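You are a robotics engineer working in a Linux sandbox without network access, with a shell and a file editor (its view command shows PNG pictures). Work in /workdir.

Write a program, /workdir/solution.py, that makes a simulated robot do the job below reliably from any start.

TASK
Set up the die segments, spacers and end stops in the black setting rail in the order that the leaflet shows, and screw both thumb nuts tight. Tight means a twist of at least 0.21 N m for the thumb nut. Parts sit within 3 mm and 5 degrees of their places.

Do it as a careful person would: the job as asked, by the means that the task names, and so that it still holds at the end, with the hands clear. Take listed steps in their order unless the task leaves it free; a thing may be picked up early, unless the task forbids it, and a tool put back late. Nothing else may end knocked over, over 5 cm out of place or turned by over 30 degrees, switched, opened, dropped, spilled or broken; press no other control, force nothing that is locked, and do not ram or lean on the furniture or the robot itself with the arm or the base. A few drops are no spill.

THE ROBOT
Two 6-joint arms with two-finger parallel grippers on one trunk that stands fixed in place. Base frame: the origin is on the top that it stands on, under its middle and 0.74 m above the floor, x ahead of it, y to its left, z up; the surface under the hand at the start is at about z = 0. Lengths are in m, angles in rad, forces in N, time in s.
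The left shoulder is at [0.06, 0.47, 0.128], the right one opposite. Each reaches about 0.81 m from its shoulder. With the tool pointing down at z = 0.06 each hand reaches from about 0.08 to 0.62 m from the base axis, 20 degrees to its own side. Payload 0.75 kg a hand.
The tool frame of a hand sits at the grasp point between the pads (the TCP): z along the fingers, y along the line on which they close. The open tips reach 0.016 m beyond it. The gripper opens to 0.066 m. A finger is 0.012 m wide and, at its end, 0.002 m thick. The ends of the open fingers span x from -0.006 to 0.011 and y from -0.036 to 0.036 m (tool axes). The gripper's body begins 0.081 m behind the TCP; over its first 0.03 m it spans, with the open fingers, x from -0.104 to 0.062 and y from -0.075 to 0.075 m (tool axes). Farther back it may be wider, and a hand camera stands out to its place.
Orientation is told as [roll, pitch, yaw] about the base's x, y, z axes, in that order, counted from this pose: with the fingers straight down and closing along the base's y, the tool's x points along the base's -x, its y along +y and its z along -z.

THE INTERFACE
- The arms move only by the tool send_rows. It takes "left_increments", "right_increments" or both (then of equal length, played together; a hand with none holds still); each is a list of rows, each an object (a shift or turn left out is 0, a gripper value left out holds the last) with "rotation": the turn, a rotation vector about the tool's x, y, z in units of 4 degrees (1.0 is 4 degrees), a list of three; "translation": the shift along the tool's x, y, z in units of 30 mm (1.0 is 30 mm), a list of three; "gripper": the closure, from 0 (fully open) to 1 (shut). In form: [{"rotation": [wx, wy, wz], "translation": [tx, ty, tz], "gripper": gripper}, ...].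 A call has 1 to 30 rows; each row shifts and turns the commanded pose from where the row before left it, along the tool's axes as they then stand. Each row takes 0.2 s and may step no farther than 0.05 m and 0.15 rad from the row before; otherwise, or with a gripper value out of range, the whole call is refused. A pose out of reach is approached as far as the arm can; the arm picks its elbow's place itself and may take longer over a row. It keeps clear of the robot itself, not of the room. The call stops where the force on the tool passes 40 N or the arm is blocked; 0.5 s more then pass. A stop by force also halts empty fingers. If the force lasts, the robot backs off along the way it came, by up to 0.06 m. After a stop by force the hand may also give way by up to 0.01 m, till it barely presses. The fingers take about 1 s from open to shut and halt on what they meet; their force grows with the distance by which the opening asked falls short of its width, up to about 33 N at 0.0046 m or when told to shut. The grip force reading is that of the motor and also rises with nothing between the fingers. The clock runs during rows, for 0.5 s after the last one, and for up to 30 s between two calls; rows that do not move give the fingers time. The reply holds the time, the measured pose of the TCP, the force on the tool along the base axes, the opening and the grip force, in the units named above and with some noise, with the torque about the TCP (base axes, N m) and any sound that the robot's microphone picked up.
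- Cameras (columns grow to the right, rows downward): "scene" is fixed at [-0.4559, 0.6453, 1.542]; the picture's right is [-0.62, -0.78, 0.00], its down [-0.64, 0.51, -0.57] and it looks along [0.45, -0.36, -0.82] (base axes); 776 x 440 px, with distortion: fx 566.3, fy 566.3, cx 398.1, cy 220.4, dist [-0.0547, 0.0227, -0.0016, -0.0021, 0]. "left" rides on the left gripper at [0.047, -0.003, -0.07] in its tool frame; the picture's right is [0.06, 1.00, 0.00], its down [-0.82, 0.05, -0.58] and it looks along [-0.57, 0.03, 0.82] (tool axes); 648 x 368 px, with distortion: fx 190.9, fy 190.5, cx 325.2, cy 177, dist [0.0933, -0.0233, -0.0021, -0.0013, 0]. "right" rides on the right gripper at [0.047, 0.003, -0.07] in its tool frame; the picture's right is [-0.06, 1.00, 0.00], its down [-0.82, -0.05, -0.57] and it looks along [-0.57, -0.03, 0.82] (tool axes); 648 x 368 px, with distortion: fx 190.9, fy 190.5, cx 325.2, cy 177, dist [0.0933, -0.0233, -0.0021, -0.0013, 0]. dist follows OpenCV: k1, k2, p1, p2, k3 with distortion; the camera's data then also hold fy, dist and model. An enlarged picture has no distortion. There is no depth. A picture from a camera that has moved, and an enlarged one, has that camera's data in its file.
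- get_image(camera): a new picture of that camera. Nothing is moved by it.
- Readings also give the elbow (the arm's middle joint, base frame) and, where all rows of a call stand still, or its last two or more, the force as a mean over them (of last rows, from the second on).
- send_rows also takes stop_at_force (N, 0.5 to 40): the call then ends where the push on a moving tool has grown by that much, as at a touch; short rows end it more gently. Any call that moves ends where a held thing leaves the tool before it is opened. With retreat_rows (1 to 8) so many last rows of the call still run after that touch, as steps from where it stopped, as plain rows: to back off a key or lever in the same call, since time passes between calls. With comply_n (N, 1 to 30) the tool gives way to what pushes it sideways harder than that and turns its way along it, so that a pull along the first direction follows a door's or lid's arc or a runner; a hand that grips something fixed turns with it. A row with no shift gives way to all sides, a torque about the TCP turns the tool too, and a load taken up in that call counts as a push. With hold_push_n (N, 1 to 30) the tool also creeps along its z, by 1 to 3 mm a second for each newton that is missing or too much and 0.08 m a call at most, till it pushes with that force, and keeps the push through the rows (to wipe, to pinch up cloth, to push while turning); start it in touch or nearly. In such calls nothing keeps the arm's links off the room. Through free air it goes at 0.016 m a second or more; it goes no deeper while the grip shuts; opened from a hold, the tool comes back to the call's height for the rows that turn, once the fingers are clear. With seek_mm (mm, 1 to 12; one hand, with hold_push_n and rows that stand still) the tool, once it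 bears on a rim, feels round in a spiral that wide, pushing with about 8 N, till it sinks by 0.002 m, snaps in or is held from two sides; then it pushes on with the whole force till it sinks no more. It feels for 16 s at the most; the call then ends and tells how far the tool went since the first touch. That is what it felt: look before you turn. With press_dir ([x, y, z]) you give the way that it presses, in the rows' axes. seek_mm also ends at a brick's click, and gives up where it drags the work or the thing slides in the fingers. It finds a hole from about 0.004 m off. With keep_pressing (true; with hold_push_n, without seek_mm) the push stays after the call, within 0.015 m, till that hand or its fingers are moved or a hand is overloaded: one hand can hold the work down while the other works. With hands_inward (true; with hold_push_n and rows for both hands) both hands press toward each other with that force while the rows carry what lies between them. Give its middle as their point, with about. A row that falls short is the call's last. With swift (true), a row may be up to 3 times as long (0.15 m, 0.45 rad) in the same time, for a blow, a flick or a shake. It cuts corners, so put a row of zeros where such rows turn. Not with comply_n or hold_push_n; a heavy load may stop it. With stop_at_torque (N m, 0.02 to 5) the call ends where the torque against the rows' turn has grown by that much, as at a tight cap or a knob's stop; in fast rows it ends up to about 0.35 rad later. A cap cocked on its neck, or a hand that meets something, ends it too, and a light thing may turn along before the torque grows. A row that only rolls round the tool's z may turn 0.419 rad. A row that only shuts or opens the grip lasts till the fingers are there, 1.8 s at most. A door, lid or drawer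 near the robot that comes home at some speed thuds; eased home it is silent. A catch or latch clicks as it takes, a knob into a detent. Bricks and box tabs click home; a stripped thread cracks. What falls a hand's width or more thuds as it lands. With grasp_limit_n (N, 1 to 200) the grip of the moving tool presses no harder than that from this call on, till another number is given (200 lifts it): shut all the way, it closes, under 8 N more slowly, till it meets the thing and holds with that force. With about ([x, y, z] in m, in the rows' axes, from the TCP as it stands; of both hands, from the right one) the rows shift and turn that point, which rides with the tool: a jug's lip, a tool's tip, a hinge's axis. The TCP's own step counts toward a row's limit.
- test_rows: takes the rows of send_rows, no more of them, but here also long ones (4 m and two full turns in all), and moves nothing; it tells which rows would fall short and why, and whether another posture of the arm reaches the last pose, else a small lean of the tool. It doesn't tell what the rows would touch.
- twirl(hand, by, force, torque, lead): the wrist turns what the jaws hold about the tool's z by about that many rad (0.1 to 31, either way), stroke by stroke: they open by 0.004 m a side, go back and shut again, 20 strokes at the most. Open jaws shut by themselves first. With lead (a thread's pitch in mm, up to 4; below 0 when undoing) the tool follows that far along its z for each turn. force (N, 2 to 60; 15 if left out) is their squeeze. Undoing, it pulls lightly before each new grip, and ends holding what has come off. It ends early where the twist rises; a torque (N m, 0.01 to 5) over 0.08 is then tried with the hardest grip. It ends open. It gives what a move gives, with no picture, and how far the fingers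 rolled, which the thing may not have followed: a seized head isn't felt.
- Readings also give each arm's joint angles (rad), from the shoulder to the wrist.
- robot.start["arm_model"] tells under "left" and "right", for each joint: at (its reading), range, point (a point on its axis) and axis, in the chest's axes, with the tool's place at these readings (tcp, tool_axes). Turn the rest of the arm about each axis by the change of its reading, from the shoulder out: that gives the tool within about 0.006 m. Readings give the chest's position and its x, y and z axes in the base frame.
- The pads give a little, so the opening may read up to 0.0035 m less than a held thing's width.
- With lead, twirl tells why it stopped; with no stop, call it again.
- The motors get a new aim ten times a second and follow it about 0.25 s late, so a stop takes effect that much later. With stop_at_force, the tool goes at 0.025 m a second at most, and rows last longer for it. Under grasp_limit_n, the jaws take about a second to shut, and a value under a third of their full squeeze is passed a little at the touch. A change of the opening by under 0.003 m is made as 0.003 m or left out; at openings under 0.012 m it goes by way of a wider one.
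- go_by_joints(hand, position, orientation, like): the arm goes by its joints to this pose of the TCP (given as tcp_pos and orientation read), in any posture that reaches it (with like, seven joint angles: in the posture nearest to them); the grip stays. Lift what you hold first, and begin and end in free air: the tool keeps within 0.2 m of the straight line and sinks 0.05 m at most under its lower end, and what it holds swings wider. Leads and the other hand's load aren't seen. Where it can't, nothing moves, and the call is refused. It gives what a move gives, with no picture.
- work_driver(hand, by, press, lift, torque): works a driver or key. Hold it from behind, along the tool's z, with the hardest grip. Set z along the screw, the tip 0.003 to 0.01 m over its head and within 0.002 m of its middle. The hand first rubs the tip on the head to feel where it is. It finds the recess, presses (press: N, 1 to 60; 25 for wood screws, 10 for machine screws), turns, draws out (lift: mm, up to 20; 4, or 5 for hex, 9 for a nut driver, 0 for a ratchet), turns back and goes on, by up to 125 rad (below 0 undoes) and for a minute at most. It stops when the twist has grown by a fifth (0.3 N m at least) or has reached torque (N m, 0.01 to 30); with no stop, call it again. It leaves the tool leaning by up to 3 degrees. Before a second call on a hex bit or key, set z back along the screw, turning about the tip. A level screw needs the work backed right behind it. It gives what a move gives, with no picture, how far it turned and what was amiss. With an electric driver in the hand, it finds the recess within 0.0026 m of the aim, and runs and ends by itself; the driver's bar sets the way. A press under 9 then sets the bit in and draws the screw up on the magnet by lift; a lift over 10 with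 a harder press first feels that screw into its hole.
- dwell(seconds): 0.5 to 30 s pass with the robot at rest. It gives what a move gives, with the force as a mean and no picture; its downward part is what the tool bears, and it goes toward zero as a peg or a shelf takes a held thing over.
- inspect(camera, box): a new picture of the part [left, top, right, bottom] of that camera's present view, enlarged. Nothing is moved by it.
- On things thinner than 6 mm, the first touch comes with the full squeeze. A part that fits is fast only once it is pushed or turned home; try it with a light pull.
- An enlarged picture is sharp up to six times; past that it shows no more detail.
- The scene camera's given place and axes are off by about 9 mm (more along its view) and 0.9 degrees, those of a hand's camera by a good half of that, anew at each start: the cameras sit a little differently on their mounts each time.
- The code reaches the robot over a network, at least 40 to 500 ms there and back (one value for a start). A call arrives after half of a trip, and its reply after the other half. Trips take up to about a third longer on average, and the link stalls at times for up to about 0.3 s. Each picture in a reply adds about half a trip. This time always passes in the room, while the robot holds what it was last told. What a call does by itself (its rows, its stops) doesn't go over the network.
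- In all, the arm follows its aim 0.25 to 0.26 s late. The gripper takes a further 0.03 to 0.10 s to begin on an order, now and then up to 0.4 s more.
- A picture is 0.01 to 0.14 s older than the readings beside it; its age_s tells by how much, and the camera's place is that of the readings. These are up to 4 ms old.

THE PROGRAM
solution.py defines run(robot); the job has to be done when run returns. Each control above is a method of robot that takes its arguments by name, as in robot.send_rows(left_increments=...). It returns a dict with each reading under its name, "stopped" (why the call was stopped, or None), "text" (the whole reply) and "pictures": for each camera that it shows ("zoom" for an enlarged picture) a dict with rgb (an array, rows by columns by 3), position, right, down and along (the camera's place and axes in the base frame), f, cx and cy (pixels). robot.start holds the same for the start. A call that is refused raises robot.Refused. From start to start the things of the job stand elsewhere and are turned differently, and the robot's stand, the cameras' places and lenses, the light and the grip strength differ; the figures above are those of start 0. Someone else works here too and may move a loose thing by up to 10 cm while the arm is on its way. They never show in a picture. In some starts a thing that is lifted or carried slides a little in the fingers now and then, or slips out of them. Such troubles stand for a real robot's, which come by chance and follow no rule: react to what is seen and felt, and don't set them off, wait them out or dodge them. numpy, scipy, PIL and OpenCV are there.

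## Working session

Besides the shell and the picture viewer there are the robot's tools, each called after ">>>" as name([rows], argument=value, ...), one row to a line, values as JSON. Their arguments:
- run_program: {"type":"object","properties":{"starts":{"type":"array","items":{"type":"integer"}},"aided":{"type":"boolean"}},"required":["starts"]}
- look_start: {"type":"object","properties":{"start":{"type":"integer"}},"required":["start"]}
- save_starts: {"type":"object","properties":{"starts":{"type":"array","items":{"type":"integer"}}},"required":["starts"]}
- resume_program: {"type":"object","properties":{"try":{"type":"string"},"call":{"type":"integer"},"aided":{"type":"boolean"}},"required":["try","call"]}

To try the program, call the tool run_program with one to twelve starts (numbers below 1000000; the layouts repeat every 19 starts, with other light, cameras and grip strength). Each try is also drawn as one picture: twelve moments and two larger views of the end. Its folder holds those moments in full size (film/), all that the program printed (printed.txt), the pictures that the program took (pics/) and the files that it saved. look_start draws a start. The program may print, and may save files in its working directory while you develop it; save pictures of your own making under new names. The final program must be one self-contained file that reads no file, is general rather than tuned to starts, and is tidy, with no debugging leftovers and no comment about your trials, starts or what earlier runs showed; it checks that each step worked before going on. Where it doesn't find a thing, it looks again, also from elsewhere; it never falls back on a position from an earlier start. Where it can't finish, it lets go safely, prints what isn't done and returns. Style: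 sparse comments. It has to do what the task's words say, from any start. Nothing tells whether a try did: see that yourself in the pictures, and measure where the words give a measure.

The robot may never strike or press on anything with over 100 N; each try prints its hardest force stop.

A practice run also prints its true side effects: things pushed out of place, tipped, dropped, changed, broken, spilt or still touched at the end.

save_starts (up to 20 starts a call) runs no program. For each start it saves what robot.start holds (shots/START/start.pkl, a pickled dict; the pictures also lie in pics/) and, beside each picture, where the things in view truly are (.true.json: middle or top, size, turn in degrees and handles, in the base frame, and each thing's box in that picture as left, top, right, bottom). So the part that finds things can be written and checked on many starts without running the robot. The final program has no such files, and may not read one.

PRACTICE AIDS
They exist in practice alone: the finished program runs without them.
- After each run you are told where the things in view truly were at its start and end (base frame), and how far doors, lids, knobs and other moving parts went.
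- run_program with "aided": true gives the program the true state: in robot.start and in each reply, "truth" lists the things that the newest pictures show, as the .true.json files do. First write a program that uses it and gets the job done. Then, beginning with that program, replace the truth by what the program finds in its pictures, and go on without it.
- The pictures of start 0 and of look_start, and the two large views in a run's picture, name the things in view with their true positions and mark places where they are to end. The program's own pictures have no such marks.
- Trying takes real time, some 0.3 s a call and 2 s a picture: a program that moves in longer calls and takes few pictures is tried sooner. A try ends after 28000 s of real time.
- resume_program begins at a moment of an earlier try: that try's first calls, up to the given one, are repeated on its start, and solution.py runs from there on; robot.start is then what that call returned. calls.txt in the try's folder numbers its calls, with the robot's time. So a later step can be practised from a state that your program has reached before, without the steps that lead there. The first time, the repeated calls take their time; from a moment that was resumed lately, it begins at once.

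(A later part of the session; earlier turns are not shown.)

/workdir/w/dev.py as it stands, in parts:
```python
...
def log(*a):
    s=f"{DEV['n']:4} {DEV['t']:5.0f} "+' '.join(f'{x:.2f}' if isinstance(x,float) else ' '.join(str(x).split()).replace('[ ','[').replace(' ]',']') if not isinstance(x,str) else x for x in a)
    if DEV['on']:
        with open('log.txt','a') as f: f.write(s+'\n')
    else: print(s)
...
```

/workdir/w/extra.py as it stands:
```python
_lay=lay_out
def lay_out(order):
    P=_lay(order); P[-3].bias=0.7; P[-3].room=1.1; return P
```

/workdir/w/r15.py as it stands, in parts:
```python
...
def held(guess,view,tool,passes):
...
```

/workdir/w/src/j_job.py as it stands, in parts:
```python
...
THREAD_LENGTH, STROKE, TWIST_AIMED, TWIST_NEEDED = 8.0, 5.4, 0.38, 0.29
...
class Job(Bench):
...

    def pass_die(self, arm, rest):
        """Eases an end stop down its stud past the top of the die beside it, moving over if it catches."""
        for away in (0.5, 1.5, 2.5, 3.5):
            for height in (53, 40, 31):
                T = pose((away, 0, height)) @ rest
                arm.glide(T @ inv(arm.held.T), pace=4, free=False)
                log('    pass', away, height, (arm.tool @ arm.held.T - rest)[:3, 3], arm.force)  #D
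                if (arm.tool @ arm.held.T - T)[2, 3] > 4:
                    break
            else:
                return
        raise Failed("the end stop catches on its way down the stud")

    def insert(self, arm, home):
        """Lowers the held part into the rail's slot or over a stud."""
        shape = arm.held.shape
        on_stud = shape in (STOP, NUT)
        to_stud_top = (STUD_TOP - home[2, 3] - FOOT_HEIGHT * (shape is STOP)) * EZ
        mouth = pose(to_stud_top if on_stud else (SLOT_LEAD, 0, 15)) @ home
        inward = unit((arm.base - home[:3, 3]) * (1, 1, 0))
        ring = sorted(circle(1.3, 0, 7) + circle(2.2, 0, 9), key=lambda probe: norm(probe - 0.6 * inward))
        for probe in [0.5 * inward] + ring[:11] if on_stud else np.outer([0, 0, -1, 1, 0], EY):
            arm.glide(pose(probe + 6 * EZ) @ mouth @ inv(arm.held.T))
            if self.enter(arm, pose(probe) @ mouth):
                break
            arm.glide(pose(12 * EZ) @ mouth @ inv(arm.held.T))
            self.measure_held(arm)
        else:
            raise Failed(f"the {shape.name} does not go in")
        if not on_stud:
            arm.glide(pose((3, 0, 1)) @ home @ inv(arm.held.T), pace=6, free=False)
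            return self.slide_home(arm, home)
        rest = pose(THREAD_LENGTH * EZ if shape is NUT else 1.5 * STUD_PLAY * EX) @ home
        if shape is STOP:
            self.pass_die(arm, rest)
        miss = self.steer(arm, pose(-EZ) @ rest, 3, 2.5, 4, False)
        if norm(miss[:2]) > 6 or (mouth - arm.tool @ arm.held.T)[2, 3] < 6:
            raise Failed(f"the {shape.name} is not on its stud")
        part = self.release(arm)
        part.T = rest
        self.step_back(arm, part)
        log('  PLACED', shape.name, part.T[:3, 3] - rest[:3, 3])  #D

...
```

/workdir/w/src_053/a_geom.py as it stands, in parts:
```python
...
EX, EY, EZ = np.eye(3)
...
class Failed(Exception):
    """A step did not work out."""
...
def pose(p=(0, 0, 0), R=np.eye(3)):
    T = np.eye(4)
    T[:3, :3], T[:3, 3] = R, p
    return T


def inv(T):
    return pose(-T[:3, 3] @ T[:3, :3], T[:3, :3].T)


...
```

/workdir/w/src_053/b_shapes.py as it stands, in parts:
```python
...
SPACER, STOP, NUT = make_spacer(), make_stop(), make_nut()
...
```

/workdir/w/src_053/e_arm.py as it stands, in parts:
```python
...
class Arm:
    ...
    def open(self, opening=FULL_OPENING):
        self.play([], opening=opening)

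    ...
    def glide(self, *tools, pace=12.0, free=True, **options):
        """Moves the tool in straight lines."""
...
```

>>> run_program(starts=[540,544,547,410], aided=true)

```text
start 540: the program ran to its end; ended at 1108 s after 649 calls; force stops 0; side effects: none; picture: runs/059_start540/film.png
truly, at the start (base frame, m): end stop middle [0.317, 0.412, 0.047], turned -90.0 degrees; long yellow die segment middle [0.26, -0.085, 0.031], turned -109.0 degrees; short yellow die segment middle [0.317, 0.349, 0.044], turned -90.0 degrees; middle yellow die segment middle [0.314, 0.495, 0.031], turned 139.0 degrees; spacer block middle [0.356, 0.295, 0.028], turned 3.0 degrees; middle blue die segment middle [0.241, -0.284, 0.031], turned -6.0 degrees; long blue die segment middle [0.252, 0.286, 0.031], turned 12.0 degrees; short blue die segment middle [0.402, 0.371, 0.044], turned -90.0 degrees; spacer block middle [0.235, -0.215, 0.022], turned 151.0 degrees; short green die segment middle [0.318, -0.408, 0.044], turned -90.0 degrees; middle green die segment middle [0.171, -0.158, 0.031], turned -122.0 degrees; long green die segment middle [0.471, -0.038, 0.031], turned -147.0 degrees; end stop middle [0.318, -0.472, 0.047], turned -90.0 degrees; thumb nut middle [0.118, 0.111, 0.009], turned -54.0 degrees; thumb nut middle [0.201, -0.359, 0.009], turned 28.0 degrees; longest yellow die segment middle [0.402, 0.302, 0.044], turned -90.0 degrees
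truly, at the end (base frame, m): end stop middle [0.36, 0.129, 0.047], turned -90.0 degrees; long yellow die segment middle [0.36, 0.091, 0.044], turned 90.0 degrees; short yellow die segment middle [0.36, 0.064, 0.044], turned -90.0 degrees; middle yellow die segment middle [0.36, 0.044, 0.044], turned 90.0 degrees; spacer block middle [0.36, 0.02, 0.035], turned 90.0 degrees; middle blue die segment middle [0.36, -0.003, 0.044], turned -90.0 degrees; long blue die segment middle [0.36, -0.035, 0.044], turned 90.0 degrees; short blue die segment middle [0.36, -0.063, 0.044], turned 90.0 degrees; spacer block middle [0.36, -0.08, 0.035], turned -90.0 degrees; short green die segment middle [0.36, -0.099, 0.044], turned -90.0 degrees; middle green die segment middle [0.36, -0.119, 0.044], turned -90.0 degrees; long green die segment middle [0.36, -0.152, 0.044], turned -90.0 degrees; end stop middle [0.36, -0.19, 0.047], turned 90.0 degrees; thumb nut middle [0.36, 0.13, 0.083], turned -26.0 degrees; thumb nut middle [0.36, -0.19, 0.083], turned 5.0 degrees; longest green die segment middle [0.403, -0.46, 0.044], turned -90.0 degrees

start 544: the program ran to its end; ended at 1172 s after 796 calls; force stops 0; side effects: none; picture: runs/059_start544/film.png
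truly, at the start (base frame, m): end stop middle [0.317, 0.412, 0.047], turned -90.0 degrees; long yellow die segment middle [0.379, 0.508, 0.031], turned 148.0 degrees; short yellow die segment middle [0.317, 0.349, 0.044], turned -90.0 degrees; middle yellow die segment middle [0.272, -0.025, 0.031], turned -137.0 degrees; spacer block middle [0.237, 0.36, 0.022], turned -120.0 degrees; middle blue die segment middle [0.429, -0.063, 0.031], turned 93.0 degrees; long blue die segment middle [0.263, 0.089, 0.012], turned 90.0 degrees; short blue die segment middle [0.402, 0.371, 0.044], turned -90.0 degrees; spacer block middle [0.263, -0.172, 0.01], turned 73.0 degrees; short green die segment middle [0.318, -0.408, 0.044], turned -90.0 degrees; middle green die segment middle [0.267, -0.226, 0.031], turned 45.0 degrees; long green die segment middle [0.183, -0.014, 0.031], turned 127.0 degrees; end stop middle [0.318, -0.472, 0.047], turned -90.0 degrees; thumb nut middle [0.192, -0.139, 0.009], turned -111.0 degrees; thumb nut middle [0.261, -0.127, 0.009], turned -24.0 degrees; longest yellow die segment middle [0.402, 0.302, 0.044], turned -90.0 degrees
truly, at the end (base frame, m): end stop middle [0.36, 0.13, 0.047], turned -90.0 degrees; long yellow die segment middle [0.36, 0.091, 0.044], turned 90.0 degrees; short yellow die segment middle [0.36, 0.064, 0.044], turned 90.0 degrees; middle yellow die segment middle [0.36, 0.044, 0.044], turned 90.0 degrees; spacer block middle [0.36, 0.021, 0.035], turned 90.0 degrees; middle blue die segment middle [0.36, -0.002, 0.044], turned 90.0 degrees; long blue die segment middle [0.36, -0.034, 0.044], turned 90.0 degrees; short blue die segment middle [0.36, -0.062, 0.044], turned 90.0 degrees; spacer block middle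 [0.36, -0.079, 0.035], turned -90.0 degrees; short green die segment middle [0.36, -0.097, 0.044], turned -90.0 degrees; middle green die segment middle [0.36, -0.118, 0.044], turned 90.0 degrees; long green die segment middle [0.36, -0.152, 0.044], turned -90.0 degrees; end stop middle [0.36, -0.19, 0.047], turned -90.0 degrees; thumb nut middle [0.36, -0.19, 0.083], turned -159.0 degrees; thumb nut middle [0.36, 0.13, 0.083], turned -154.0 degrees; longest green die segment middle [0.403, -0.46, 0.044], turned -90.0 degrees

start 547: the program ran to its end; ended at 1192 s after 761 calls; force stops 0; side effects: none; picture: runs/059_start547/film.png
truly, at the start (base frame, m): end stop middle [0.317, 0.412, 0.047], turned -90.0 degrees; long yellow die segment middle [0.211, 0.332, 0.031], turned 144.0 degrees; short yellow die segment middle [0.317, 0.349, 0.044], turned -90.0 degrees; middle yellow die segment middle [0.261, 0.413, 0.031], turned 156.0 degrees; spacer block middle [0.359, 0.316, 0.028], turned -133.0 degrees; middle blue die segment middle [0.324, -0.559, 0.031], turned 82.0 degrees; long blue die segment middle [0.262, 0.09, 0.031], turned -78.0 degrees; short blue die segment middle [0.402, 0.371, 0.044], turned -90.0 degrees; spacer block middle [0.362, -0.412, 0.028], turned 150.0 degrees; short green die segment middle [0.318, -0.408, 0.044], turned -90.0 degrees; middle green die segment middle [0.455, -0.436, 0.031], turned 82.0 degrees; long green die segment middle [0.265, -0.147, 0.031], turned -153.0 degrees; end stop middle [0.318, -0.472, 0.047], turned -90.0 degrees; thumb nut middle [0.437, -0.039, 0.009], turned -151.0 degrees; thumb nut middle [0.099, -0.106, 0.009], turned 145.0 degrees; longest blue die segment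 middle [0.403, -0.337, 0.044], turned -90.0 degrees
truly, at the end (base frame, m): end stop middle [0.36, 0.129, 0.047], turned -90.0 degrees; long yellow die segment middle [0.36, 0.091, 0.044], turned 90.0 degrees; short yellow die segment middle [0.36, 0.064, 0.044], turned -90.0 degrees; middle yellow die segment middle [0.36, 0.043, 0.044], turned 90.0 degrees; spacer block middle [0.36, 0.021, 0.035], turned -90.0 degrees; middle blue die segment middle [0.36, -0.003, 0.044], turned 90.0 degrees; long blue die segment middle [0.36, -0.035, 0.044], turned -90.0 degrees; short blue die segment middle [0.36, -0.063, 0.044], turned -90.0 degrees; spacer block middle [0.36, -0.08, 0.035], turned -90.0 degrees; short green die segment middle [0.36, -0.098, 0.044], turned 90.0 degrees; middle green die segment middle [0.36, -0.118, 0.044], turned 90.0 degrees; long green die segment middle [0.36, -0.152, 0.044], turned 90.0 degrees; end stop middle [0.36, -0.19, 0.047], turned 90.0 degrees; thumb nut middle [0.36, 0.13, 0.083], turned 63.0 degrees; thumb nut middle [0.36, -0.19, 0.083], turned 156.0 degrees; longest green die segment middle [0.403, -0.46, 0.044], turned -90.0 degrees

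start 410: the program ran to its end; ended at 947 s after 638 calls; force stops 0; side effects: none; picture: runs/059_start410/film.png
truly, at the start (base frame, m): end stop middle [0.317, 0.412, 0.047], turned -90.0 degrees; long yellow die segment middle [0.419, 0.061, 0.031], turned 71.0 degrees; short yellow die segment middle [0.317, 0.349, 0.044], turned -90.0 degrees; middle yellow die segment middle [0.501, 0.43, 0.031], turned 150.0 degrees; spacer block middle [0.288, 0.173, 0.022], turned 101.0 degrees; middle blue die segment middle [0.476, -0.314, 0.031], turned -78.0 degrees; long blue die segment middle [0.452, -0.042, 0.031], turned 2.0 degrees; short blue die segment middle [0.402, 0.371, 0.044], turned -90.0 degrees; spacer block middle [0.454, -0.448, 0.022], turned 38.0 degrees; short green die segment middle [0.318, -0.408, 0.044], turned -90.0 degrees; middle green die segment middle [0.267, -0.507, 0.031], turned 1.0 degrees; long green die segment middle [0.241, -0.226, 0.031], turned 101.0 degrees; end stop middle [0.318, -0.472, 0.047], turned -90.0 degrees; thumb nut middle [0.215, -0.11, 0.009], turned 134.0 degrees; thumb nut middle [0.283, -0.06, 0.009], turned 118.0 degrees; longest blue die segment middle [0.403, -0.337, 0.044], turned -90.0 degrees
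truly, at the end (base frame, m): end stop middle [0.36, 0.129, 0.047], turned -90.0 degrees; long yellow die segment middle [0.36, 0.09, 0.044], turned 90.0 degrees; short yellow die segment middle [0.36, 0.063, 0.044], turned -90.0 degrees; middle yellow die segment middle [0.36, 0.043, 0.044], turned 90.0 degrees; spacer block middle [0.36, 0.02, 0.035], turned -90.0 degrees; middle blue die segment middle [0.36, -0.003, 0.044], turned 90.0 degrees; long blue die segment middle [0.36, -0.035, 0.044], turned 90.0 degrees; short blue die segment middle [0.36, -0.063, 0.044], turned -90.0 degrees; spacer block middle [0.36, -0.081, 0.035], turned 90.0 degrees; short green die segment middle [0.36, -0.098, 0.044], turned 90.0 degrees; middle green die segment middle [0.36, -0.118, 0.044], turned 90.0 degrees; long green die segment middle [0.36, -0.152, 0.044], turned -90.0 degrees; end stop middle [0.36, -0.19, 0.047], turned 90.0 degrees; thumb nut middle [0.36, -0.19, 0.083], turned -174.0 degrees; thumb nut middle [0.36, 0.13, 0.083], turned 125.0 degrees; longest green die segment middle [0.403, -0.46, 0.044], turned -90.0 degrees
```

```bash
cd /workdir && cp w/final_053.py solution.py; for r in runs/059_*; do echo $r; grep -E " pass |AUDIT|TROUBLE|PLACED end|END|STOP" $r/log.txt | cut -c1-150; done
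```

```text
runs/059_start410
  82   162     pass 0.50 53 [-0.4 -0.5 53.8] [-7.9 9.4 -3.3]
  83   163     pass 0.50 40 [-0.4 -0.4 41.4] [0.5 0.7 4.]
  84   165     pass 0.50 31 [0.1 -0.3 39.2] [-0.7 2.6 19.4]
  85   166     pass 1.50 53 [-0.2 -0.6 49.5] [-0.8 2.7 -6.3]
  86   168     pass 1.50 40 [-0.2 -0.3 41.9] [0.3 1.2 3.8]
  87   169     pass 1.50 31 [-0.1 -0.1 39.3] [-1.2 4.1 19.1]
  88   171     pass 2.50 53 [-0.1 -0.4 49.9] [-4. 5.1 -6.6]
  89   172     pass 2.50 40 [-0.3 -0.5 41.8] [-0.5 2.2 6.1]
  90   173     pass 2.50 31 [-0.4 -0.5 32.] [-1. 2.8 5.]
  94   177   PLACED end stop [-0.9 -0.1 0.2]
 167   296   STOP send_rows stopped in row 6 (left hand): the torque grew by the amount asked; the commanded pose is now the measured one time: 295.5 
 489   724   AUDIT [0.8 0.4 1.4 1.2 2. 1.1 0.6 0.4 0.3 -0. -0.6 -0.7 0.2 282.1 -79.8]
 519   764   AUDIT [0.6 0.2 1.1 0.9 1.4 1.1 1.1 0.5 0.2 -0.1 -0. -0.3 0.3 282.1 -79.8]
 540   793     pass 0.50 53 [-1. -0.1 53.2] [1.1 3.4 3.4]
 541   794     pass 0.50 40 [-1. -0. 39.8] [1.4 2.7 6.6]
 542   796     pass 0.50 31 [-1.1 0.6 31.5] [1.1 1.5 3.4]
 546   800   PLACED end stop [-1. 0.1 0.7]
 611   908   STOP send_rows stopped in row 29 (right hand): the torque grew by the amount asked; the commanded pose is now the measured one time: 908.
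 637   942   AUDIT [0.5 0.1 1. 0.7 0.9 1.1 0.7 -0.1 0. -0.2 -0.5 -0.4 0.4 0.8 -0.]
 638   947 END []
runs/059_start540
  74   174     pass 0.50 53 [0.6 -0.1 54.9] [-9.1 9.2 -1.]
  75   176     pass 0.50 40 [0.7 -0.4 39.6] [0.9 -2.1 10.6]
  76   177     pass 0.50 31 [1.2 -0.1 39.4] [-1.9 0.3 20.5]
  77   179     pass 1.50 53 [1. -0.1 52.] [-4.6 4.9 -6.7]
  78   181     pass 1.50 40 [0.9 -0.3 39.8] [-1.8 2.8 5.5]
  79   182     pass 1.50 31 [0.9 -0.3 29.4] [-1.7 0.2 4.4]
  83   187   PLACED end stop [-0.8 0.3 -0.]
 160   328   STOP send_rows stopped in row 3 (left hand): the torque grew by the amount asked; the commanded pose is now the measured one time: 328.3 
 516   874   AUDIT [0.7 0.2 0.5 0.7 0.2 1.2 1.1 0.3 0.5 0.1 1.2 0.5 0.4 282.4 169.8]
 539   914     pass 0.50 53 [-0.4 0.2 54.3] [3.1 2.6 2.8]
 540   916     pass 0.50 40 [-0.5 1.3 41.2] [0.9 3.5 3.3]
 541   917     pass 0.50 31 [-0.5 0.5 31.5] [0.1 0.7 2.]
 545   922   PLACED end stop [-0.6 -0.5 -0.]
 619  1058   STOP send_rows stopped in row 4 (right hand): the torque grew by the amount asked; the commanded pose is now the measured one time: 1058.
 648  1102   AUDIT [0.7 0.2 0.6 0.7 0. 1. 0.8 0. -0.2 -0.2 1.1 0.5 0.4 0.7 0.1]
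 649  1108 END []
runs/059_start544
  82   163     pass 0.50 53 [0.6 0.3 52.2] [-9. 11.8 -2.]
  83   164     pass 0.50 40 [0.3 -0.1 39.7] [2.3 -2.2 7.]
  84   166     pass 0.50 31 [0.9 0.1 39.5] [1.3 -1.4 19.1]
  85   167     pass 1.50 53 [0.9 0. 52.1] [-5.2 6.2 -6.7]
  86   169     pass 1.50 40 [0.7 -0.3 39.1] [0.5 -0.8 2.2]
  87   170     pass 1.50 31 [0.4 -0.1 31.5] [-0.8 0.2 3.6]
  91   175   PLACED end stop [-0.9 0.2 0.1]
 201   346   STOP send_rows stopped in row 7 (left hand): the torque grew by the amount asked; the commanded pose is now the measured one time: 346.5 
 666   978   AUDIT [0.5 0.1 0.2 0.6 -0. -0.4 0.3 0.4 -0.6 -0.5 -1.1 -0.9 0.2 282.4 -50.3]
 691  1007     pass 0.50 53 [-0.4 -0.3 54.] [3.8 2.8 3.4]
 692  1008     pass 0.50 40 [-0.3 -0.4 41.8] [4. 3.3 2.5]
 693  1010     pass 0.50 31 [-0.3 -0.2 31.3] [2.3 2.7 3.]
 697  1014   PLACED end stop [-0.5 -0.3 0.1]
 769  1133   STOP send_rows stopped in row 4 (right hand): the torque grew by the amount asked; the commanded pose is now the measured one time: 1133.
 795  1167   AUDIT [0.3 -0. 0.1 0.4 -0.4 -0.6 0.5 0.5 -0.4 -0.3 -1.2 -0.5 0.4 0.4 0.]
 796  1172 END []
runs/059_start547
  75   164     pass 0.50 53 [0.3 -0.3 53.3] [-1.4 1.5 1.1]
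  76   166     pass 0.50 40 [-0.3 0.1 40.4] [0.9 -0.4 1.4]
  77   168     pass 0.50 31 [0.4 0. 31.] [-0.2 -1.1 2.4]
  81   172   PLACED end stop [-0.6 0.1 0.3]
 115   231 TROUBLE the thumb nut is not where it was
 198   378   STOP send_rows stopped in row 4 (left hand): the torque grew by the amount asked; the commanded pose is now the measured one time: 378.3 
 578   906   AUDIT [0.8 0. 0.5 0.5 0.3 -0.2 0.8 0.6 0.1 -0.1 -0.3 -0.5 1.4 282.4 -84.1]
 633   984   AUDIT [0.8 0. 0.3 0.7 0.3 -0.2 1.1 0.4 -0. 0. -0.3 -0.3 0.9 282.4 -84.1]
 657  1020     pass 0.50 53 [-0.7 -0.4 52.] [1.3 1.5 2.1]
 658  1021     pass 0.50 40 [-0.5 0.3 39.6] [0.2 2. 2.1]
 659  1023     pass 0.50 31 [-0.9 0.3 30.5] [1.3 1.7 2.]
 663  1028   PLACED end stop [-0.4 -0.1 0.5]
 735  1151   STOP send_rows stopped in row 28 (right hand): the torque grew by the amount asked; the commanded pose is now the measured one time: 1151
 760  1187   AUDIT [0.7 -0.1 0.2 0.5 -0.1 -0.4 1.1 0.1 -0.2 -0.1 -0.3 -0.3 0.8 0.6 -0.1]
 761  1192 END []
```

```bash
cd /workdir && python3 - <<'E'
p='w/src/j_job.py'
s=open(p).read()
a=s.index('    def pass_die'); b=s.index('    def insert(self')
s=s[:a]+'''    def ease_down(self, arm, home):
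        """Lowers an end stop past the dies' tops and the end of the stud's thread, lifting it where it catches."""
        for x, y in ((0.3, 0), (1.3, 0), (-1, 0), (0, 1), (0, -1), (2.3, 0), (0, 0)):
            for height in (52, 42, 33.5):
                T = pose((x, y, height)) @ home
                arm.glide(T @ inv(arm.held.T), pace=4, free=False)
                log('    pass', x, y, height, (arm.tool @ arm.held.T - home)[:3, 3], arm.force)  #D
                if (arm.tool @ arm.held.T - T)[2, 3] > 3.5:
                    break
            else:
                return
        raise Failed("the end stop catches on its way down the stud")

'''+s[b:]
old='''        if shape is STOP:
            self.pass_die(arm, rest)
'''
s=s.replace(old,'')
old='''        rest = pose(THREAD_LENGTH * EZ if shape is NUT'''
assert s.count(old)==1
s=s.replace(old,'''        if shape is STOP:
            self.ease_down(arm, home)
'''+old)
open(p,'w').write(s)
E
rm w/extra.py; w/mk.sh 60
```

```text
(no output)
```

>>> run_program(starts=[540,544,547,410], aided=true)

```text
start 540: the program ran to its end; ended at 2159 s after 3059 calls; force stops 0; side effects: none; picture: runs/060_start540/film.png
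truly, at the start (base frame, m): end stop middle [0.317, 0.412, 0.047], turned -90.0 degrees; long yellow die segment middle [0.26, -0.085, 0.031], turned -109.0 degrees; short yellow die segment middle [0.317, 0.349, 0.044], turned -90.0 degrees; middle yellow die segment middle [0.314, 0.495, 0.031], turned 139.0 degrees; spacer block middle [0.356, 0.295, 0.028], turned 3.0 degrees; middle blue die segment middle [0.241, -0.284, 0.031], turned -6.0 degrees; long blue die segment middle [0.252, 0.286, 0.031], turned 12.0 degrees; short blue die segment middle [0.402, 0.371, 0.044], turned -90.0 degrees; spacer block middle [0.235, -0.215, 0.022], turned 151.0 degrees; short green die segment middle [0.318, -0.408, 0.044], turned -90.0 degrees; middle green die segment middle [0.171, -0.158, 0.031], turned -122.0 degrees; long green die segment middle [0.471, -0.038, 0.031], turned -147.0 degrees; end stop middle [0.318, -0.472, 0.047], turned -90.0 degrees; thumb nut middle [0.118, 0.111, 0.009], turned -54.0 degrees; thumb nut middle [0.201, -0.359, 0.009], turned 28.0 degrees; longest yellow die segment middle [0.402, 0.302, 0.044], turned -90.0 degrees
truly, at the end (base frame, m): end stop middle [0.36, 0.13, 0.047], turned -90.0 degrees; long yellow die segment middle [0.36, 0.091, 0.044], turned 90.0 degrees; short yellow die segment middle [0.36, 0.064, 0.044], turned -90.0 degrees; middle yellow die segment middle [0.36, 0.044, 0.044], turned -90.0 degrees; spacer block middle [0.36, 0.021, 0.035], turned -90.0 degrees; middle blue die segment middle [0.36, -0.002, 0.044], turned -90.0 degrees; long blue die segment middle [0.36, -0.035, 0.044], turned 90.0 degrees; short blue die segment middle [0.36, -0.063, 0.044], turned 90.0 degrees; spacer block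 middle [0.36, -0.08, 0.035], turned -90.0 degrees; short green die segment middle [0.36, -0.098, 0.044], turned -90.0 degrees; middle green die segment middle [0.36, -0.118, 0.044], turned -90.0 degrees; long green die segment middle [0.36, -0.151, 0.044], turned -90.0 degrees; end stop middle [0.361, -0.19, 0.047], turned -90.0 degrees; thumb nut middle [0.36, 0.13, 0.083], turned -45.0 degrees; thumb nut middle [0.157, -0.414, 0.009], turned 31.0 degrees; longest green die segment middle [0.403, -0.46, 0.044], turned -90.0 degrees

start 544: the program ran to its end; ended at 1137 s after 761 calls; force stops 0; side effects: none; picture: runs/060_start544/film.png
truly, at the start (base frame, m): end stop middle [0.317, 0.412, 0.047], turned -90.0 degrees; long yellow die segment middle [0.379, 0.508, 0.031], turned 148.0 degrees; short yellow die segment middle [0.317, 0.349, 0.044], turned -90.0 degrees; middle yellow die segment middle [0.272, -0.025, 0.031], turned -137.0 degrees; spacer block middle [0.237, 0.36, 0.022], turned -120.0 degrees; middle blue die segment middle [0.429, -0.063, 0.031], turned 93.0 degrees; long blue die segment middle [0.263, 0.089, 0.012], turned 90.0 degrees; short blue die segment middle [0.402, 0.371, 0.044], turned -90.0 degrees; spacer block middle [0.263, -0.172, 0.01], turned 73.0 degrees; short green die segment middle [0.318, -0.408, 0.044], turned -90.0 degrees; middle green die segment middle [0.267, -0.226, 0.031], turned 45.0 degrees; long green die segment middle [0.183, -0.014, 0.031], turned 127.0 degrees; end stop middle [0.318, -0.472, 0.047], turned -90.0 degrees; thumb nut middle [0.192, -0.139, 0.009], turned -111.0 degrees; thumb nut middle [0.261, -0.127, 0.009], turned -24.0 degrees; longest yellow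 die segment middle [0.402, 0.302, 0.044], turned -90.0 degrees
truly, at the end (base frame, m): end stop middle [0.36, 0.13, 0.047], turned -90.0 degrees; long yellow die segment middle [0.36, 0.091, 0.044], turned 90.0 degrees; short yellow die segment middle [0.36, 0.064, 0.044], turned -90.0 degrees; middle yellow die segment middle [0.36, 0.044, 0.044], turned 90.0 degrees; spacer block middle [0.36, 0.021, 0.035], turned 90.0 degrees; middle blue die segment middle [0.36, -0.002, 0.044], turned 90.0 degrees; long blue die segment middle [0.36, -0.034, 0.044], turned 90.0 degrees; short blue die segment middle [0.36, -0.062, 0.044], turned -90.0 degrees; spacer block middle [0.36, -0.079, 0.035], turned -90.0 degrees; short green die segment middle [0.36, -0.098, 0.044], turned -90.0 degrees; middle green die segment middle [0.36, -0.118, 0.044], turned 90.0 degrees; long green die segment middle [0.36, -0.151, 0.044], turned 90.0 degrees; end stop middle [0.36, -0.19, 0.047], turned 90.0 degrees; thumb nut middle [0.36, -0.19, 0.083], turned -129.0 degrees; thumb nut middle [0.36, 0.13, 0.083], turned -42.0 degrees; longest green die segment middle [0.403, -0.46, 0.044], turned -90.0 degrees

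start 547: the program ran to its end; ended at 1070 s after 668 calls; force stops 0; side effects: none; picture: runs/060_start547/film.png
truly, at the start (base frame, m): end stop middle [0.317, 0.412, 0.047], turned -90.0 degrees; long yellow die segment middle [0.211, 0.332, 0.031], turned 144.0 degrees; short yellow die segment middle [0.317, 0.349, 0.044], turned -90.0 degrees; middle yellow die segment middle [0.261, 0.413, 0.031], turned 156.0 degrees; spacer block middle [0.359, 0.316, 0.028], turned -133.0 degrees; middle blue die segment middle [0.324, -0.559, 0.031], turned 82.0 degrees; long blue die segment middle [0.262, 0.09, 0.031], turned -78.0 degrees; short blue die segment middle [0.402, 0.371, 0.044], turned -90.0 degrees; spacer block middle [0.362, -0.412, 0.028], turned 150.0 degrees; short green die segment middle [0.318, -0.408, 0.044], turned -90.0 degrees; middle green die segment middle [0.455, -0.436, 0.031], turned 82.0 degrees; long green die segment middle [0.265, -0.147, 0.031], turned -153.0 degrees; end stop middle [0.318, -0.472, 0.047], turned -90.0 degrees; thumb nut middle [0.437, -0.039, 0.009], turned -151.0 degrees; thumb nut middle [0.099, -0.106, 0.009], turned 145.0 degrees; longest blue die segment middle [0.403, -0.337, 0.044], turned -90.0 degrees
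truly, at the end (base frame, m): end stop middle [0.36, 0.129, 0.047], turned -90.0 degrees; long yellow die segment middle [0.36, 0.091, 0.044], turned 90.0 degrees; short yellow die segment middle [0.36, 0.064, 0.044], turned 90.0 degrees; middle yellow die segment middle [0.36, 0.044, 0.044], turned 90.0 degrees; spacer block middle [0.36, 0.021, 0.035], turned 90.0 degrees; middle blue die segment middle [0.36, -0.001, 0.044], turned 90.0 degrees; long blue die segment middle [0.36, -0.034, 0.044], turned -90.0 degrees; short blue die segment middle [0.36, -0.063, 0.044], turned -90.0 degrees; spacer block middle [0.36, -0.08, 0.035], turned -90.0 degrees; short green die segment middle [0.36, -0.098, 0.044], turned -90.0 degrees; middle green die segment middle [0.36, -0.118, 0.044], turned -90.0 degrees; long green die segment middle [0.36, -0.151, 0.044], turned 90.0 degrees; end stop middle [0.36, -0.19, 0.047], turned -90.0 degrees; thumb nut middle [0.36, 0.13, 0.083], turned 47.0 degrees; thumb nut middle [0.36, -0.19, 0.083], turned 127.0 degrees; longest green die segment middle [0.403, -0.46, 0.044], turned -90.0 degrees

start 410: the program ran to its end; ended at 920 s after 625 calls; force stops 0; side effects: none; picture: runs/060_start410/film.png
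truly, at the start (base frame, m): end stop middle [0.317, 0.412, 0.047], turned -90.0 degrees; long yellow die segment middle [0.419, 0.061, 0.031], turned 71.0 degrees; short yellow die segment middle [0.317, 0.349, 0.044], turned -90.0 degrees; middle yellow die segment middle [0.501, 0.43, 0.031], turned 150.0 degrees; spacer block middle [0.288, 0.173, 0.022], turned 101.0 degrees; middle blue die segment middle [0.476, -0.314, 0.031], turned -78.0 degrees; long blue die segment middle [0.452, -0.042, 0.031], turned 2.0 degrees; short blue die segment middle [0.402, 0.371, 0.044], turned -90.0 degrees; spacer block middle [0.454, -0.448, 0.022], turned 38.0 degrees; short green die segment middle [0.318, -0.408, 0.044], turned -90.0 degrees; middle green die segment middle [0.267, -0.507, 0.031], turned 1.0 degrees; long green die segment middle [0.241, -0.226, 0.031], turned 101.0 degrees; end stop middle [0.318, -0.472, 0.047], turned -90.0 degrees; thumb nut middle [0.215, -0.11, 0.009], turned 134.0 degrees; thumb nut middle [0.283, -0.06, 0.009], turned 118.0 degrees; longest blue die segment middle [0.403, -0.337, 0.044], turned -90.0 degrees
truly, at the end (base frame, m): end stop middle [0.36, 0.129, 0.047], turned -90.0 degrees; long yellow die segment middle [0.36, 0.091, 0.044], turned 90.0 degrees; short yellow die segment middle [0.36, 0.064, 0.044], turned -90.0 degrees; middle yellow die segment middle [0.36, 0.043, 0.044], turned 90.0 degrees; spacer block middle [0.36, 0.021, 0.035], turned -90.0 degrees; middle blue die segment middle [0.36, -0.002, 0.044], turned 90.0 degrees; long blue die segment middle [0.36, -0.035, 0.044], turned 90.0 degrees; short blue die segment middle [0.36, -0.062, 0.044], turned -90.0 degrees; spacer block middle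 [0.36, -0.08, 0.035], turned 90.0 degrees; short green die segment middle [0.36, -0.098, 0.044], turned -90.0 degrees; middle green die segment middle [0.36, -0.118, 0.044], turned 90.0 degrees; long green die segment middle [0.36, -0.151, 0.044], turned -90.0 degrees; end stop middle [0.36, -0.19, 0.047], turned 90.0 degrees; thumb nut middle [0.36, -0.19, 0.083], turned 177.0 degrees; thumb nut middle [0.36, 0.13, 0.083], turned 136.0 degrees; longest green die segment middle [0.403, -0.46, 0.044], turned -90.0 degrees
```

```bash
cd /workdir && cp w/final_053.py solution.py; for r in runs/060_*; do echo $r; grep -E " pass |AUDIT|TROUBLE|PLACED end|END" $r/log.txt | cut -c12-130; done
```

```text
runs/060_start410
    pass 0.30 0 52 [0.6 -0.3 52.4] [0.7 -0.4 3.6]
    pass 0.30 0 42 [0.6 -0.6 42.2] [1.5 -1.3 3.]
    pass 0.30 0 33.50 [0.8 -0.2 39.5] [-1.2 -2.2 17.4]
    pass 1.30 0 52 [0.6 -0.3 50.4] [-2.8 2.8 -7.6]
    pass 1.30 0 42 [0.8 -0.4 41.5] [0.9 -1.2 4.4]
    pass 1.30 0 33.50 [0.7 -0.2 39.6] [0. -0.6 16.4]
    pass -1 0 52 [1. -0.5 51.6] [-2.1 0.9 -6.8]
    pass -1 0 42 [-1. -0.4 42.4] [0. -2.1 2.8]
    pass -1 0 33.50 [-0.7 -0.4 39.5] [0.5 -1.9 17.8]
    pass 0 1 52 [0.9 -0.6 50.5] [-3.7 2.3 -7.1]
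    pass 0 1 42 [0.7 -0.6 42.4] [-1.4 -1.6 3.3]
    pass 0 1 33.50 [0.8 -0.4 34.6] [-1.2 -3.2 3.4]
  PLACED end stop [-0.8 0.2 0.4]
  AUDIT [0.5 0.1 0.5 0.4 0.2 -0.2 0.5 -0.2 -0.3 -0.5 -0.8 -1.1 0.1 282.2 -79.9]
    pass 0.30 0 52 [0.1 -0.2 52.8] [0.6 1.9 2.4]
    pass 0.30 0 42 [-0.1 0.1 42.7] [1.8 0.6 2.5]
    pass 0.30 0 33.50 [0.2 -0.1 34.7] [1.7 1.9 2.4]
  PLACED end stop [-0.9 -0.1 0.9]
  AUDIT [0.7 0.2 0.5 0.4 0.1 -0.3 0.5 0.3 -0.5 -0.7 -0.8 -1. 0.1 0.8 0.3]
END []
runs/060_start540
    pass 0.30 0 52 [0.1 -0.5 52.1] [0.3 1. 1.3]
    pass 0.30 0 42 [0.6 -0.5 44.4] [1.3 -1.8 2.4]
    pass 0.30 0 33.50 [0.3 -0.1 34.2] [1.1 -1.1 3.]
  PLACED end stop [-1.5 0.2 -0.]
  AUDIT [0.1 0.2 0.8 0.6 0.2 -0.2 0. 0.5 0.6 0.1 -0.2 -0.3 -0.3 282.4 169.7]
    pass 0.30 0 52 [-0. 0.6 51.9] [0.7 1.5 2.1]
    pass 0.30 0 42 [-0.7 0.7 42.6] [1.1 1.3 3.2]
    pass 0.30 0 33.50 [-0.3 1. 40.] [-2.3 0.5 18.1]
    pass 1.30 0 52 [0.3 0.2 52.1] [0.2 0.5 -7.6]
    pass 1.30 0 42 [-0. 0.8 42.9] [-0.2 1.2 2.4]
    pass 1.30 0 33.50 [0. 1.1 36.6] [0.2 2.5 2.3]
  PLACED end stop [-1.2 0.1 0.4]
TROUBLE the thumb nut is not where it was
TROUBLE the thumb nut cannot be reached
TROUBLE the thumb nut cannot be reached
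TROUBLE the thumb nut cannot be reached
TROUBLE the thumb nut cannot be reached
TROUBLE the thumb nut cannot be reached
TROUBLE the thumb nut cannot be reached
TROUBLE the thumb nut cannot be reached
TROUBLE the thumb nut cannot be reached
TROUBLE the thumb nut cannot be reached
TROUBLE the thumb nut cannot be reached
TROUBLE the thumb nut cannot be reached
TROUBLE the thumb nut cannot be reached
TROUBLE the thumb nut cannot be reached
TROUBLE the thumb nut cannot be reached
TROUBLE no more headway is made
END ['thumb nut']
runs/060_start544
    pass 0.30 0 52 [-0.1 -0.8 50.9] [1.5 -1.4 2.7]
    pass 0.30 0 42 [1. -0.8 40.4] [1.8 -2.4 2.8]
    pass 0.30 0 33.50 [1.4 -0.3 34.9] [2.8 -3.2 2.3]
  PLACED end stop [-1.3 -0.7 0.3]
TROUBLE the thumb nut is not where it was
  AUDIT [0.3 0.3 0.8 -0.1 0.4 -0.3 0.1 -0.7 -0.9 -0.9 0.4 0.1 0.2 282.3 -50.4]
    pass 0.30 0 52 [0.9 0.1 50.7] [-2. -0.6 0.]
    pass 0.30 0 42 [-0.7 0.1 42.5] [0.4 1.8 2.6]
    pass 0.30 0 33.50 [0.2 0.9 39.7] [-0.4 -0.3 17.5]
    pass 1.30 0 52 [0.3 0.6 51.1] [-0.1 1.1 -5.3]
    pass 1.30 0 42 [0.7 0.2 43.1] [0.7 0.5 2.]
    pass 1.30 0 33.50 [0.6 0.3 34.] [0.7 0.7 2.3]
  PLACED end stop [-1.3 0. 0.7]
  AUDIT [0.1 0.2 0.7 -0.2 0.2 -0.3 0. -0.4 -0.9 -1.1 0.2 -0.1 0.3 0.8 0.4]
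END []
runs/060_start547
    pass 0.30 0 52 [1.5 0.2 52.3] [-0.4 0.7 1.5]
    pass 0.30 0 42 [1.5 0.4 43.3] [0.4 -0.3 2.7]
    pass 0.30 0 33.50 [1.6 0.3 40.3] [-0.1 0.1 16.2]
    pass 1.30 0 52 [1.8 -0.3 53.2] [1.2 -0.1 -5.3]
    pass 1.30 0 42 [1.7 0.3 43.6] [-0.4 1.6 3.3]
    pass 1.30 0 33.50 [1.7 0.4 40.2] [0.5 1.2 17.6]
    pass -1 0 52 [0.8 -0.8 52.5] [0. -1. -5.5]
    pass -1 0 42 [0.2 -0.4 42.] [0.3 -0.4 2.3]
    pass -1 0 33.50 [0.4 -0.1 34.3] [1.2 -0.6 2.]
  PLACED end stop [-0.6 0.2 0.3]
  AUDIT [0.7 0.1 0.3 0.6 0.3 -0.7 -0.5 -1. 0.2 0.1 -0.2 -0.5 -0.8 282.3 -84.]
    pass 0.30 0 52 [0.2 -0.7 51.2] [1.2 1.2 1.7]
    pass 0.30 0 42 [-0.3 -0. 41.9] [0.8 0.4 1.5]
    pass 0.30 0 33.50 [-0.6 0.1 33.9] [1.7 0.1 2.7]
  PLACED end stop [-1.4 -0.8 0.5]
  AUDIT [0.6 -0. 0.1 0.6 0.3 -0.7 -0.5 -1.1 0.1 0.1 -0.2 -0.4 -0.5 1. 0.2]
END []
```

```bash
cd /workdir && grep -n "TROUBLE the thumb nut is not" -B6 -A22 runs/060_start540/log.txt | cut -c1-170; ls runs/060_start540 | grep '^c[0-9]' | tail -32 | head -8 | tr '\n' ' '; sed -n '/^def hand_cloud/,/^class Route/p' w/final_053.py; sed -n '/^class Route/,/def destination/p' w/final_053.py
```

```text
415- 514   868     refit end stop n 127 sup 0.97 moved [-1. 0.3 0.4] [-0.3 0.5 -0.1] at [160. 0.3 47.4]
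416- 514   868   PLACED end stop [-1.2 0.1 0.4]
417- 514   868 CHECKPOINT real 688 cpu 80
418- 514   868 FILL thumb nut [159.8 0. 74.] from [329.5 -159.9 9.1] up [-0. 0. 1.]
419- 516   870   picking right cost 1.43 grip z [0. 0. -1.] y [-0. -1. 0.]
420- 522   882     refit thumb nut n 222 sup 0.00 moved [0. 0. -0.] [0. 0. 0.] at [329.5 -159.9 9.1]
421: 522   882 TROUBLE the thumb nut is not where it was
422- 522   882 CHECKPOINT real 696 cpu 81
423- 532   897     identify thumb nut [384.2 -203.4 9.6] up [-0. 0. 1.] sup 0.92 paint 1.74 merit 13878 rival 0.73 upright
424- 532   897   stock 18 missing [] strangers []
425- 532   897 CHECKPOINT real 708 cpu 84
426- 532   897 FILL thumb nut [159.8 0. 74.] from [384.2 -203.4 9.6] up [-0. 0. 1.]
427- 700   917 TROUBLE the thumb nut cannot be reached
428- 700   917 CHECKPOINT real 781 cpu 99
429- 711   986   stock 18 missing [] strangers []
430- 711   986 CHECKPOINT real 797 cpu 100
431- 711   986 FILL thumb nut [159.8 0. 74.] from [384.2 -203.4 9.6] up [-0. 0. 1.]
432- 879  1006 TROUBLE the thumb nut cannot be reached
433- 879  1006 CHECKPOINT real 867 cpu 116
434- 889  1069   stock 18 missing [] strangers []
435- 889  1069 CHECKPOINT real 880 cpu 118
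436- 889  1069 FILL thumb nut [159.8 0. 74.] from [384.2 -203.4 9.6] up [-0. 0. 1.]
437-1057  1088 TROUBLE the thumb nut cannot be reached
438-1057  1088 CHECKPOINT real 963 cpu 134
439-1068  1160   stock 18 missing [] strangers []
440-1068  1160 CHECKPOINT real 980 cpu 135
441-1068  1160 FILL thumb nut [159.8 0. 74.] from [384.2 -203.4 9.6] up [-0. 0. 1.]
442-1132  1179   DRAG right [374.2 -187.8 32.7] [0.3 -0.3 -0.9] [-44.1 -8.8 0.]
443-1135  1204     settle [0. -1.9 -10.4] [-1. -0.3 -0.1] [-1.4 43.8 10.6 5.2 -38.6 -1.7] [2. 0. 5.]
c0465.pk c0480.pk c0514.pk c0522.pk c0532.pk c0700.pk c0711.pk c0879.pk def hand_cloud(opening):
    """Points round the hand, with more margin the farther they lie from the fingertips."""
    levels = ((16, -5, 5, 0, 2), (8, -8, 7, 1, 5), (0, -11, 8, 2, 8), (-12, -16, 11, 3, 14),
              (-25, -20, 13, 4, 21), (-40, -27, 20, 6, 34), (-58, -33, 23, 8, 36))
    points = [lattice(spread(x0, x1, 14), s * (opening / 2 + spread(y0, y1, 14)), [z])
              for z, x0, x1, y0, y1 in levels for s in (1, -1)]
    points += [lattice(spread(-42, 42, 28), spread(-80, 80, 27), [-76]), lattice([-42, 42], [-80, 80], [-125]),
               lattice([40, 68], [-25, 0, 25], [-58, -100]), lattice([-110, -75], [-40, 0, 40], [-100, -160]),
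               circle(48, -185, 8), circle(48, -245, 8)]
    return np.concatenate(points)


def placed(poses, points):
    return points @ poses[..., :3, :3].swapaxes(-1, -2) + poses[..., None, :3, 3]


def clearances(points, bodies, far=FAR):
    """Each point's distance from the bodies, if less than far."""
    flat = points.reshape(-1, 3)
    gaps, low, high = np.full(len(flat), far), flat.min(0), flat.max(0)
    for body in bodies:
        box = at(body.T, lattice(*body.shape.bounds.T))
        if (box.min(0) - far < high).all() and (box.max(0) + far > low).all():
            near = ((flat > box.min(0) - far) & (flat < box.max(0) + far)).all(1)
            gaps[near] = np.minimum(gaps[near], body.distance(flat[near]))
    return gaps.reshape(points.shape[:-1])


def way_out(tools):
    """The direction between the fingers that is nearest to straight up."""
    return unit(EZ - tools[..., :3, 1] * tools[..., 2:3, 1])


def backed_off(tools, distance):
    moved = tools.copy()
    moved[..., :3, 3] += np.asarray(distance)[..., None] * way_out(tools)
    return moved


def grip_width(shape, grips, span=5):
    """How wide a part is between the pads, within the span of their middle line."""
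    x, y, z = np.moveaxis(placed(np.linalg.inv(grips), shape.skin[0]), -1, 0)
    y = y * ((np.abs(x) < span) & (np.abs(z) < 16))
    return np.round(np.ptp(y, axis=-1))


def symmetries(shape):
    return np.array([pose(R=turn(z=yaw * DEG)) for yaw in range(0, 360, 30 if shape is NUT else 180)])


@lru_cache(maxsize=None)
def grips_for(shape):
    """Tool poses in a part's frame: closing across its sides or ends, or from its top to its foot."""
    height, rise, aside = {NUT: (9.5, 4.5, 3), SPACER: (27, 4, 5), STOP: (30, 10, 4)}.get(shape, (31, 15, 4))
    pads, period = [], 360 / len(symmetries(shape))
    for yaw, tilt in lattice(np.arange(0, period, 90), np.arange(0, 360, 10)) * DEG:
        over_shoulders = 38 if shape.band and not yaw and np.cos(tilt) > -0.1 else 0
        pad = pose((aside * np.sin(tilt), 0, max(height + rise * np.cos(tilt), over_shoulders)), turn(y=tilt) @ DOWN)
        pads.append(pose(R=turn(z=yaw)) @ pad @ pose(NUT_OFFSET * (shape is NUT) * EX))
    for flip, yaw in lattice([-90, 90], np.arange(0, period, 15)) * DEG if shape is not STOP else ():
        pads.append(pose(shape.middle, turn(x=flip, z=yaw)))
    return np.concatenate(symmetries(shape)[:, None] @ pads) @ pose(-PAD_DEPTH * EZ)


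@lru_cache(maxsize=None)
def cramped_grips(shape):
    """Shallow, off-centre and leaning grips, each with its seat once shut, the plain grip behind it and its cost."""
    variants = []
    for x, z, lean in lattice([-20, -10, 0, 10, 20], [0, -5], [-20, -10, 0, 10, 20]):
        askew = nudge(np.eye(4), np.r_[0, 0, 0, lean * DEG * EX], 10 * EZ)
        seats = grips_for(shape) @ pose((x, 0, z))
        for i in np.flatnonzero(shape.distance(placed(seats, 11 * EZ[None])[:, 0]) < 0):
            variants.append((seats[i] @ askew, seats[i], i, 0.004 * x ** 2 - 0.1 * z + 0.05 * abs(lean)))
    return [np.array(column) for column in zip(*variants)]


def peaks(obstacles):
    """The tops of the studs and parts, which are slim enough to get between the points round the hand."""
    corners = [at(body.T, lattice(*body.shape.bounds.T)) for body in obstacles if body.shape in PARTS]
    points = np.vstack([lattice([-STUD_X, STUD_X], [0], [STUD_TOP]), *corners])
    return points[points[:, 2] > 35]


def tool_costs(arm, tools, widths, obstacles, lift=32.0):
    """The cost of each tool pose, with the fingers round something of the given width."""
    lean = np.arccos(np.clip(-tools[..., 2, 2], -1, 1))
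    cost = np.where((lean < 62 * DEG) & (np.abs(tools[..., 2, 1]) < 0.8), 0.6 * lean + lean ** 2, np.inf)
    for distance in (0, lift):
        alive = np.isfinite(cost)
        if alive.any():
            cost[alive] += arm.strain(backed_off(tools[alive], distance)) / 2
    for width in np.unique(widths):
        alive = np.isfinite(cost) & (widths == width)
        if alive.any():
            points = placed(tools[alive], hand_cloud(width + 8))
            points = np.concatenate([points, points[:, :24] + 16 * way_out(tools[alive])[:, None]], 1)
            jutting = placed(np.linalg.inv(tools[alive]), peaks(obstacles))
            gap = np.c_[clearances(points, obstacles), points[..., 2], clearances(jutting, [Body(HAND_BOUNDS)])].min(1)
            cost[alive] += np.where(gap > 0.5, 4 / np.clip(gap, 0.5, 12), np.inf)
    return cost


def grip_costs(arm, shape, places, grips, obstacles, lift=32.0):
    """The cost of each grip on a part at each place; grips from top to foot are a last resort."""
    costs = tool_costs(arm, places[:, None] @ grips, grip_width(shape, grips), obstacles, lift)
    return costs + 5 * np.abs(grips[:, 2, 1]).round()


def drags(arm, part, obstacles):
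    """Tool poses and ways for dragging a part with the fingertips on its top, the best first."""
    skin = at(part.T, part.shape.skin[0])
    turns = lattice([-20, 0, 20], [-20, 0, 20], np.arange(0, 360, 30)) * DEG
    tools = np.array([pose(R=turn(*angles) @ DOWN) for angles in turns]) @ pose(-16 * EZ)
    aims = part.middle + np.array([(0, 0, 0)] + circle(12, 0, 4) + circle(28, 0, 8))
    tops = np.unique((skin[:, 2] - 0.2 * norm((skin - aims[:, None])[..., :2])).argmax(1))
    tops = skin[tops] * (0.8, 0.8, 1) + part.middle * (0.2, 0.2, 0)
    options = []
    for way in np.array(circle(45, 0) + circle(20, 0)):
        gaps = clearances(skin + np.outer([0, 0.3, 0.6, 1], way)[:, None], obstacles, 50.0)
        gain = gaps[-1].mean() - gaps[0].mean() + 2 * min((gaps - np.minimum(gaps[0], 0)).min(), 0)
        for top in tops if gain > -8 else ():
            costs = sum(tool_costs(arm, pose(top + share * way) @ tools, 0, obstacles) for share in (0, 0.5, 1))
            costs += 0.05 * norm((top - part.middle)[:2]) - gain + max(abs(top[0] + way[0]) + 45 - TABLE[1, 0], 0)
            options += [(costs[i], pose(top) @ tools[i], way) for i in np.argsort(costs)[:2]]
    return [option[1:] for option in sorted(options, key=lambda option: option[0]) if np.isfinite(option[0])]


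def free_spots(arms, obstacles):
    """Some roomy spots on the table, most of them where both arms reach."""
    between = (arms[0].base + arms[1].base) / 2 * (1, 1, 0)
    spots = lattice(np.arange(-420, 421, 12.0), np.arange(between[1] + 50, 130, 12.0), [0])
    room = clearances(spots + 5 * EZ, obstacles, 75.0)
    chosen = []
    for anchor in ((0, 120), (0, 170), (60, 130), (-60, 130), (170, 150), (-170, 150), (280, 150), (-280, 150)):
        worth = np.where(room > 38, room - 0.25 * norm(spots - between - (*anchor, 0)), -np.inf)
        if np.isfinite(worth.max()):
            chosen.append(spots[worth.argmax()])
            room[norm(spots - chosen[-1]) < 40] = 0
    return chosen


def resting_places(shape, spot):
    places = []
    for rest, yaw in itertools.product(rests(shape), np.arange(0, 360, 20) * DEG):
        if rest[2, 2] > -0.9 and not (shape is NUT and rest[2, 2] > 0.9 and yaw):
            T = pose(spot, turn(z=yaw) @ rest) @ pose(-shape.middle)
            places.append(pose(-at(T, np.concatenate(shape.corners))[:, 2].min() * EZ) @ T)
    return np.array(places)


class Route:
class Route:
    """Plans how a part gets home: with one grip if it is due, or by way of spots on the table."""

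    def __init__(self, arms, shape, home, obstacles, due=True):
        self.arms, self.shape, self.obstacles, self.due = arms, shape, obstacles, due
        self.grips, self.turns = grips_for(shape), symmetries(shape)
        self.homes = home @ self.turns

    def costs(self, arm, places, grips):
        return grip_costs(arm, self.shape, places, grips, self.obstacles)

    def pooled_costs(self, arm, places):
        """For each place and grip, the least cost among the grips that the part's symmetry makes alike."""
        costs = self.costs(arm, places, self.grips).reshape(len(places), len(self.turns), -1)
        return np.tile(costs.min(1), len(self.turns))

    def home_costs(self, arm, grips):
        lean = np.arccos(np.clip(-grips[:, 2, 2], -1, 1))
        fitting = lean < 9 * DEG if self.shape is NUT else np.abs(grips[:, 1, 1]) > 0.9
        cost = grip_costs(arm, self.shape, self.homes, grips, self.obstacles, 32 if self.shape is NUT else 85)
        return np.where(fitting, cost + 2 * lean ** 2, np.inf)

    @cached_property
    def stages(self):
        """Places on the table, spot by spot, and the cost of getting home from each."""
        spots = [resting_places(self.shape, spot) for spot in free_spots(self.arms, self.obstacles)]
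        if not spots:
            raise Failed("there is no room on the table")
        costs = np.hstack([np.vstack([self.pooled_costs(arm, places) for places in spots]) for arm in self.arms])
        onward = np.concatenate([self.home_costs(arm, self.grips).min(0) for arm in self.arms])
        for _ in range(3):
            remaining = REGRIP_COST + (costs + onward).min(1)
            onward = np.minimum(onward, (costs + remaining[:, None]).min(0))
        return spots, remaining, onward.reshape(2, -1)

    def pickings(self, T):
        """Arms, grips and seats for the part at T, the best first."""
        here = np.array([self.costs(arm, T[None], self.grips)[0] for arm in self.arms])
        direct = here + [self.home_costs(arm, self.grips).min(0) for arm in self.arms]
        yield from self._ranked(direct, self.grips, self.grips, (REGRIP_COST + 3) * self.due)
        yield from self._ranked(here + self.stages[2], self.grips, self.grips)

    def cramped_pickings(self, T):
        grips, seats, plain, extra = cramped_grips(self.shape)
        here = np.array([self.costs(arm, T[None], grips)[0] for arm in self.arms])
        return self._ranked(here + extra + 0.3 * self.stages[2][:, plain], grips, seats)

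    def _ranked(self, costs, grips, seats, limit=np.inf):
        for side, index in zip(*np.unravel_index(np.argsort(costs, None), costs.shape)):
            if costs[side, index] < limit:
                yield self.arms[side], grips[index], seats[index]

    def destination(self, arm):
```

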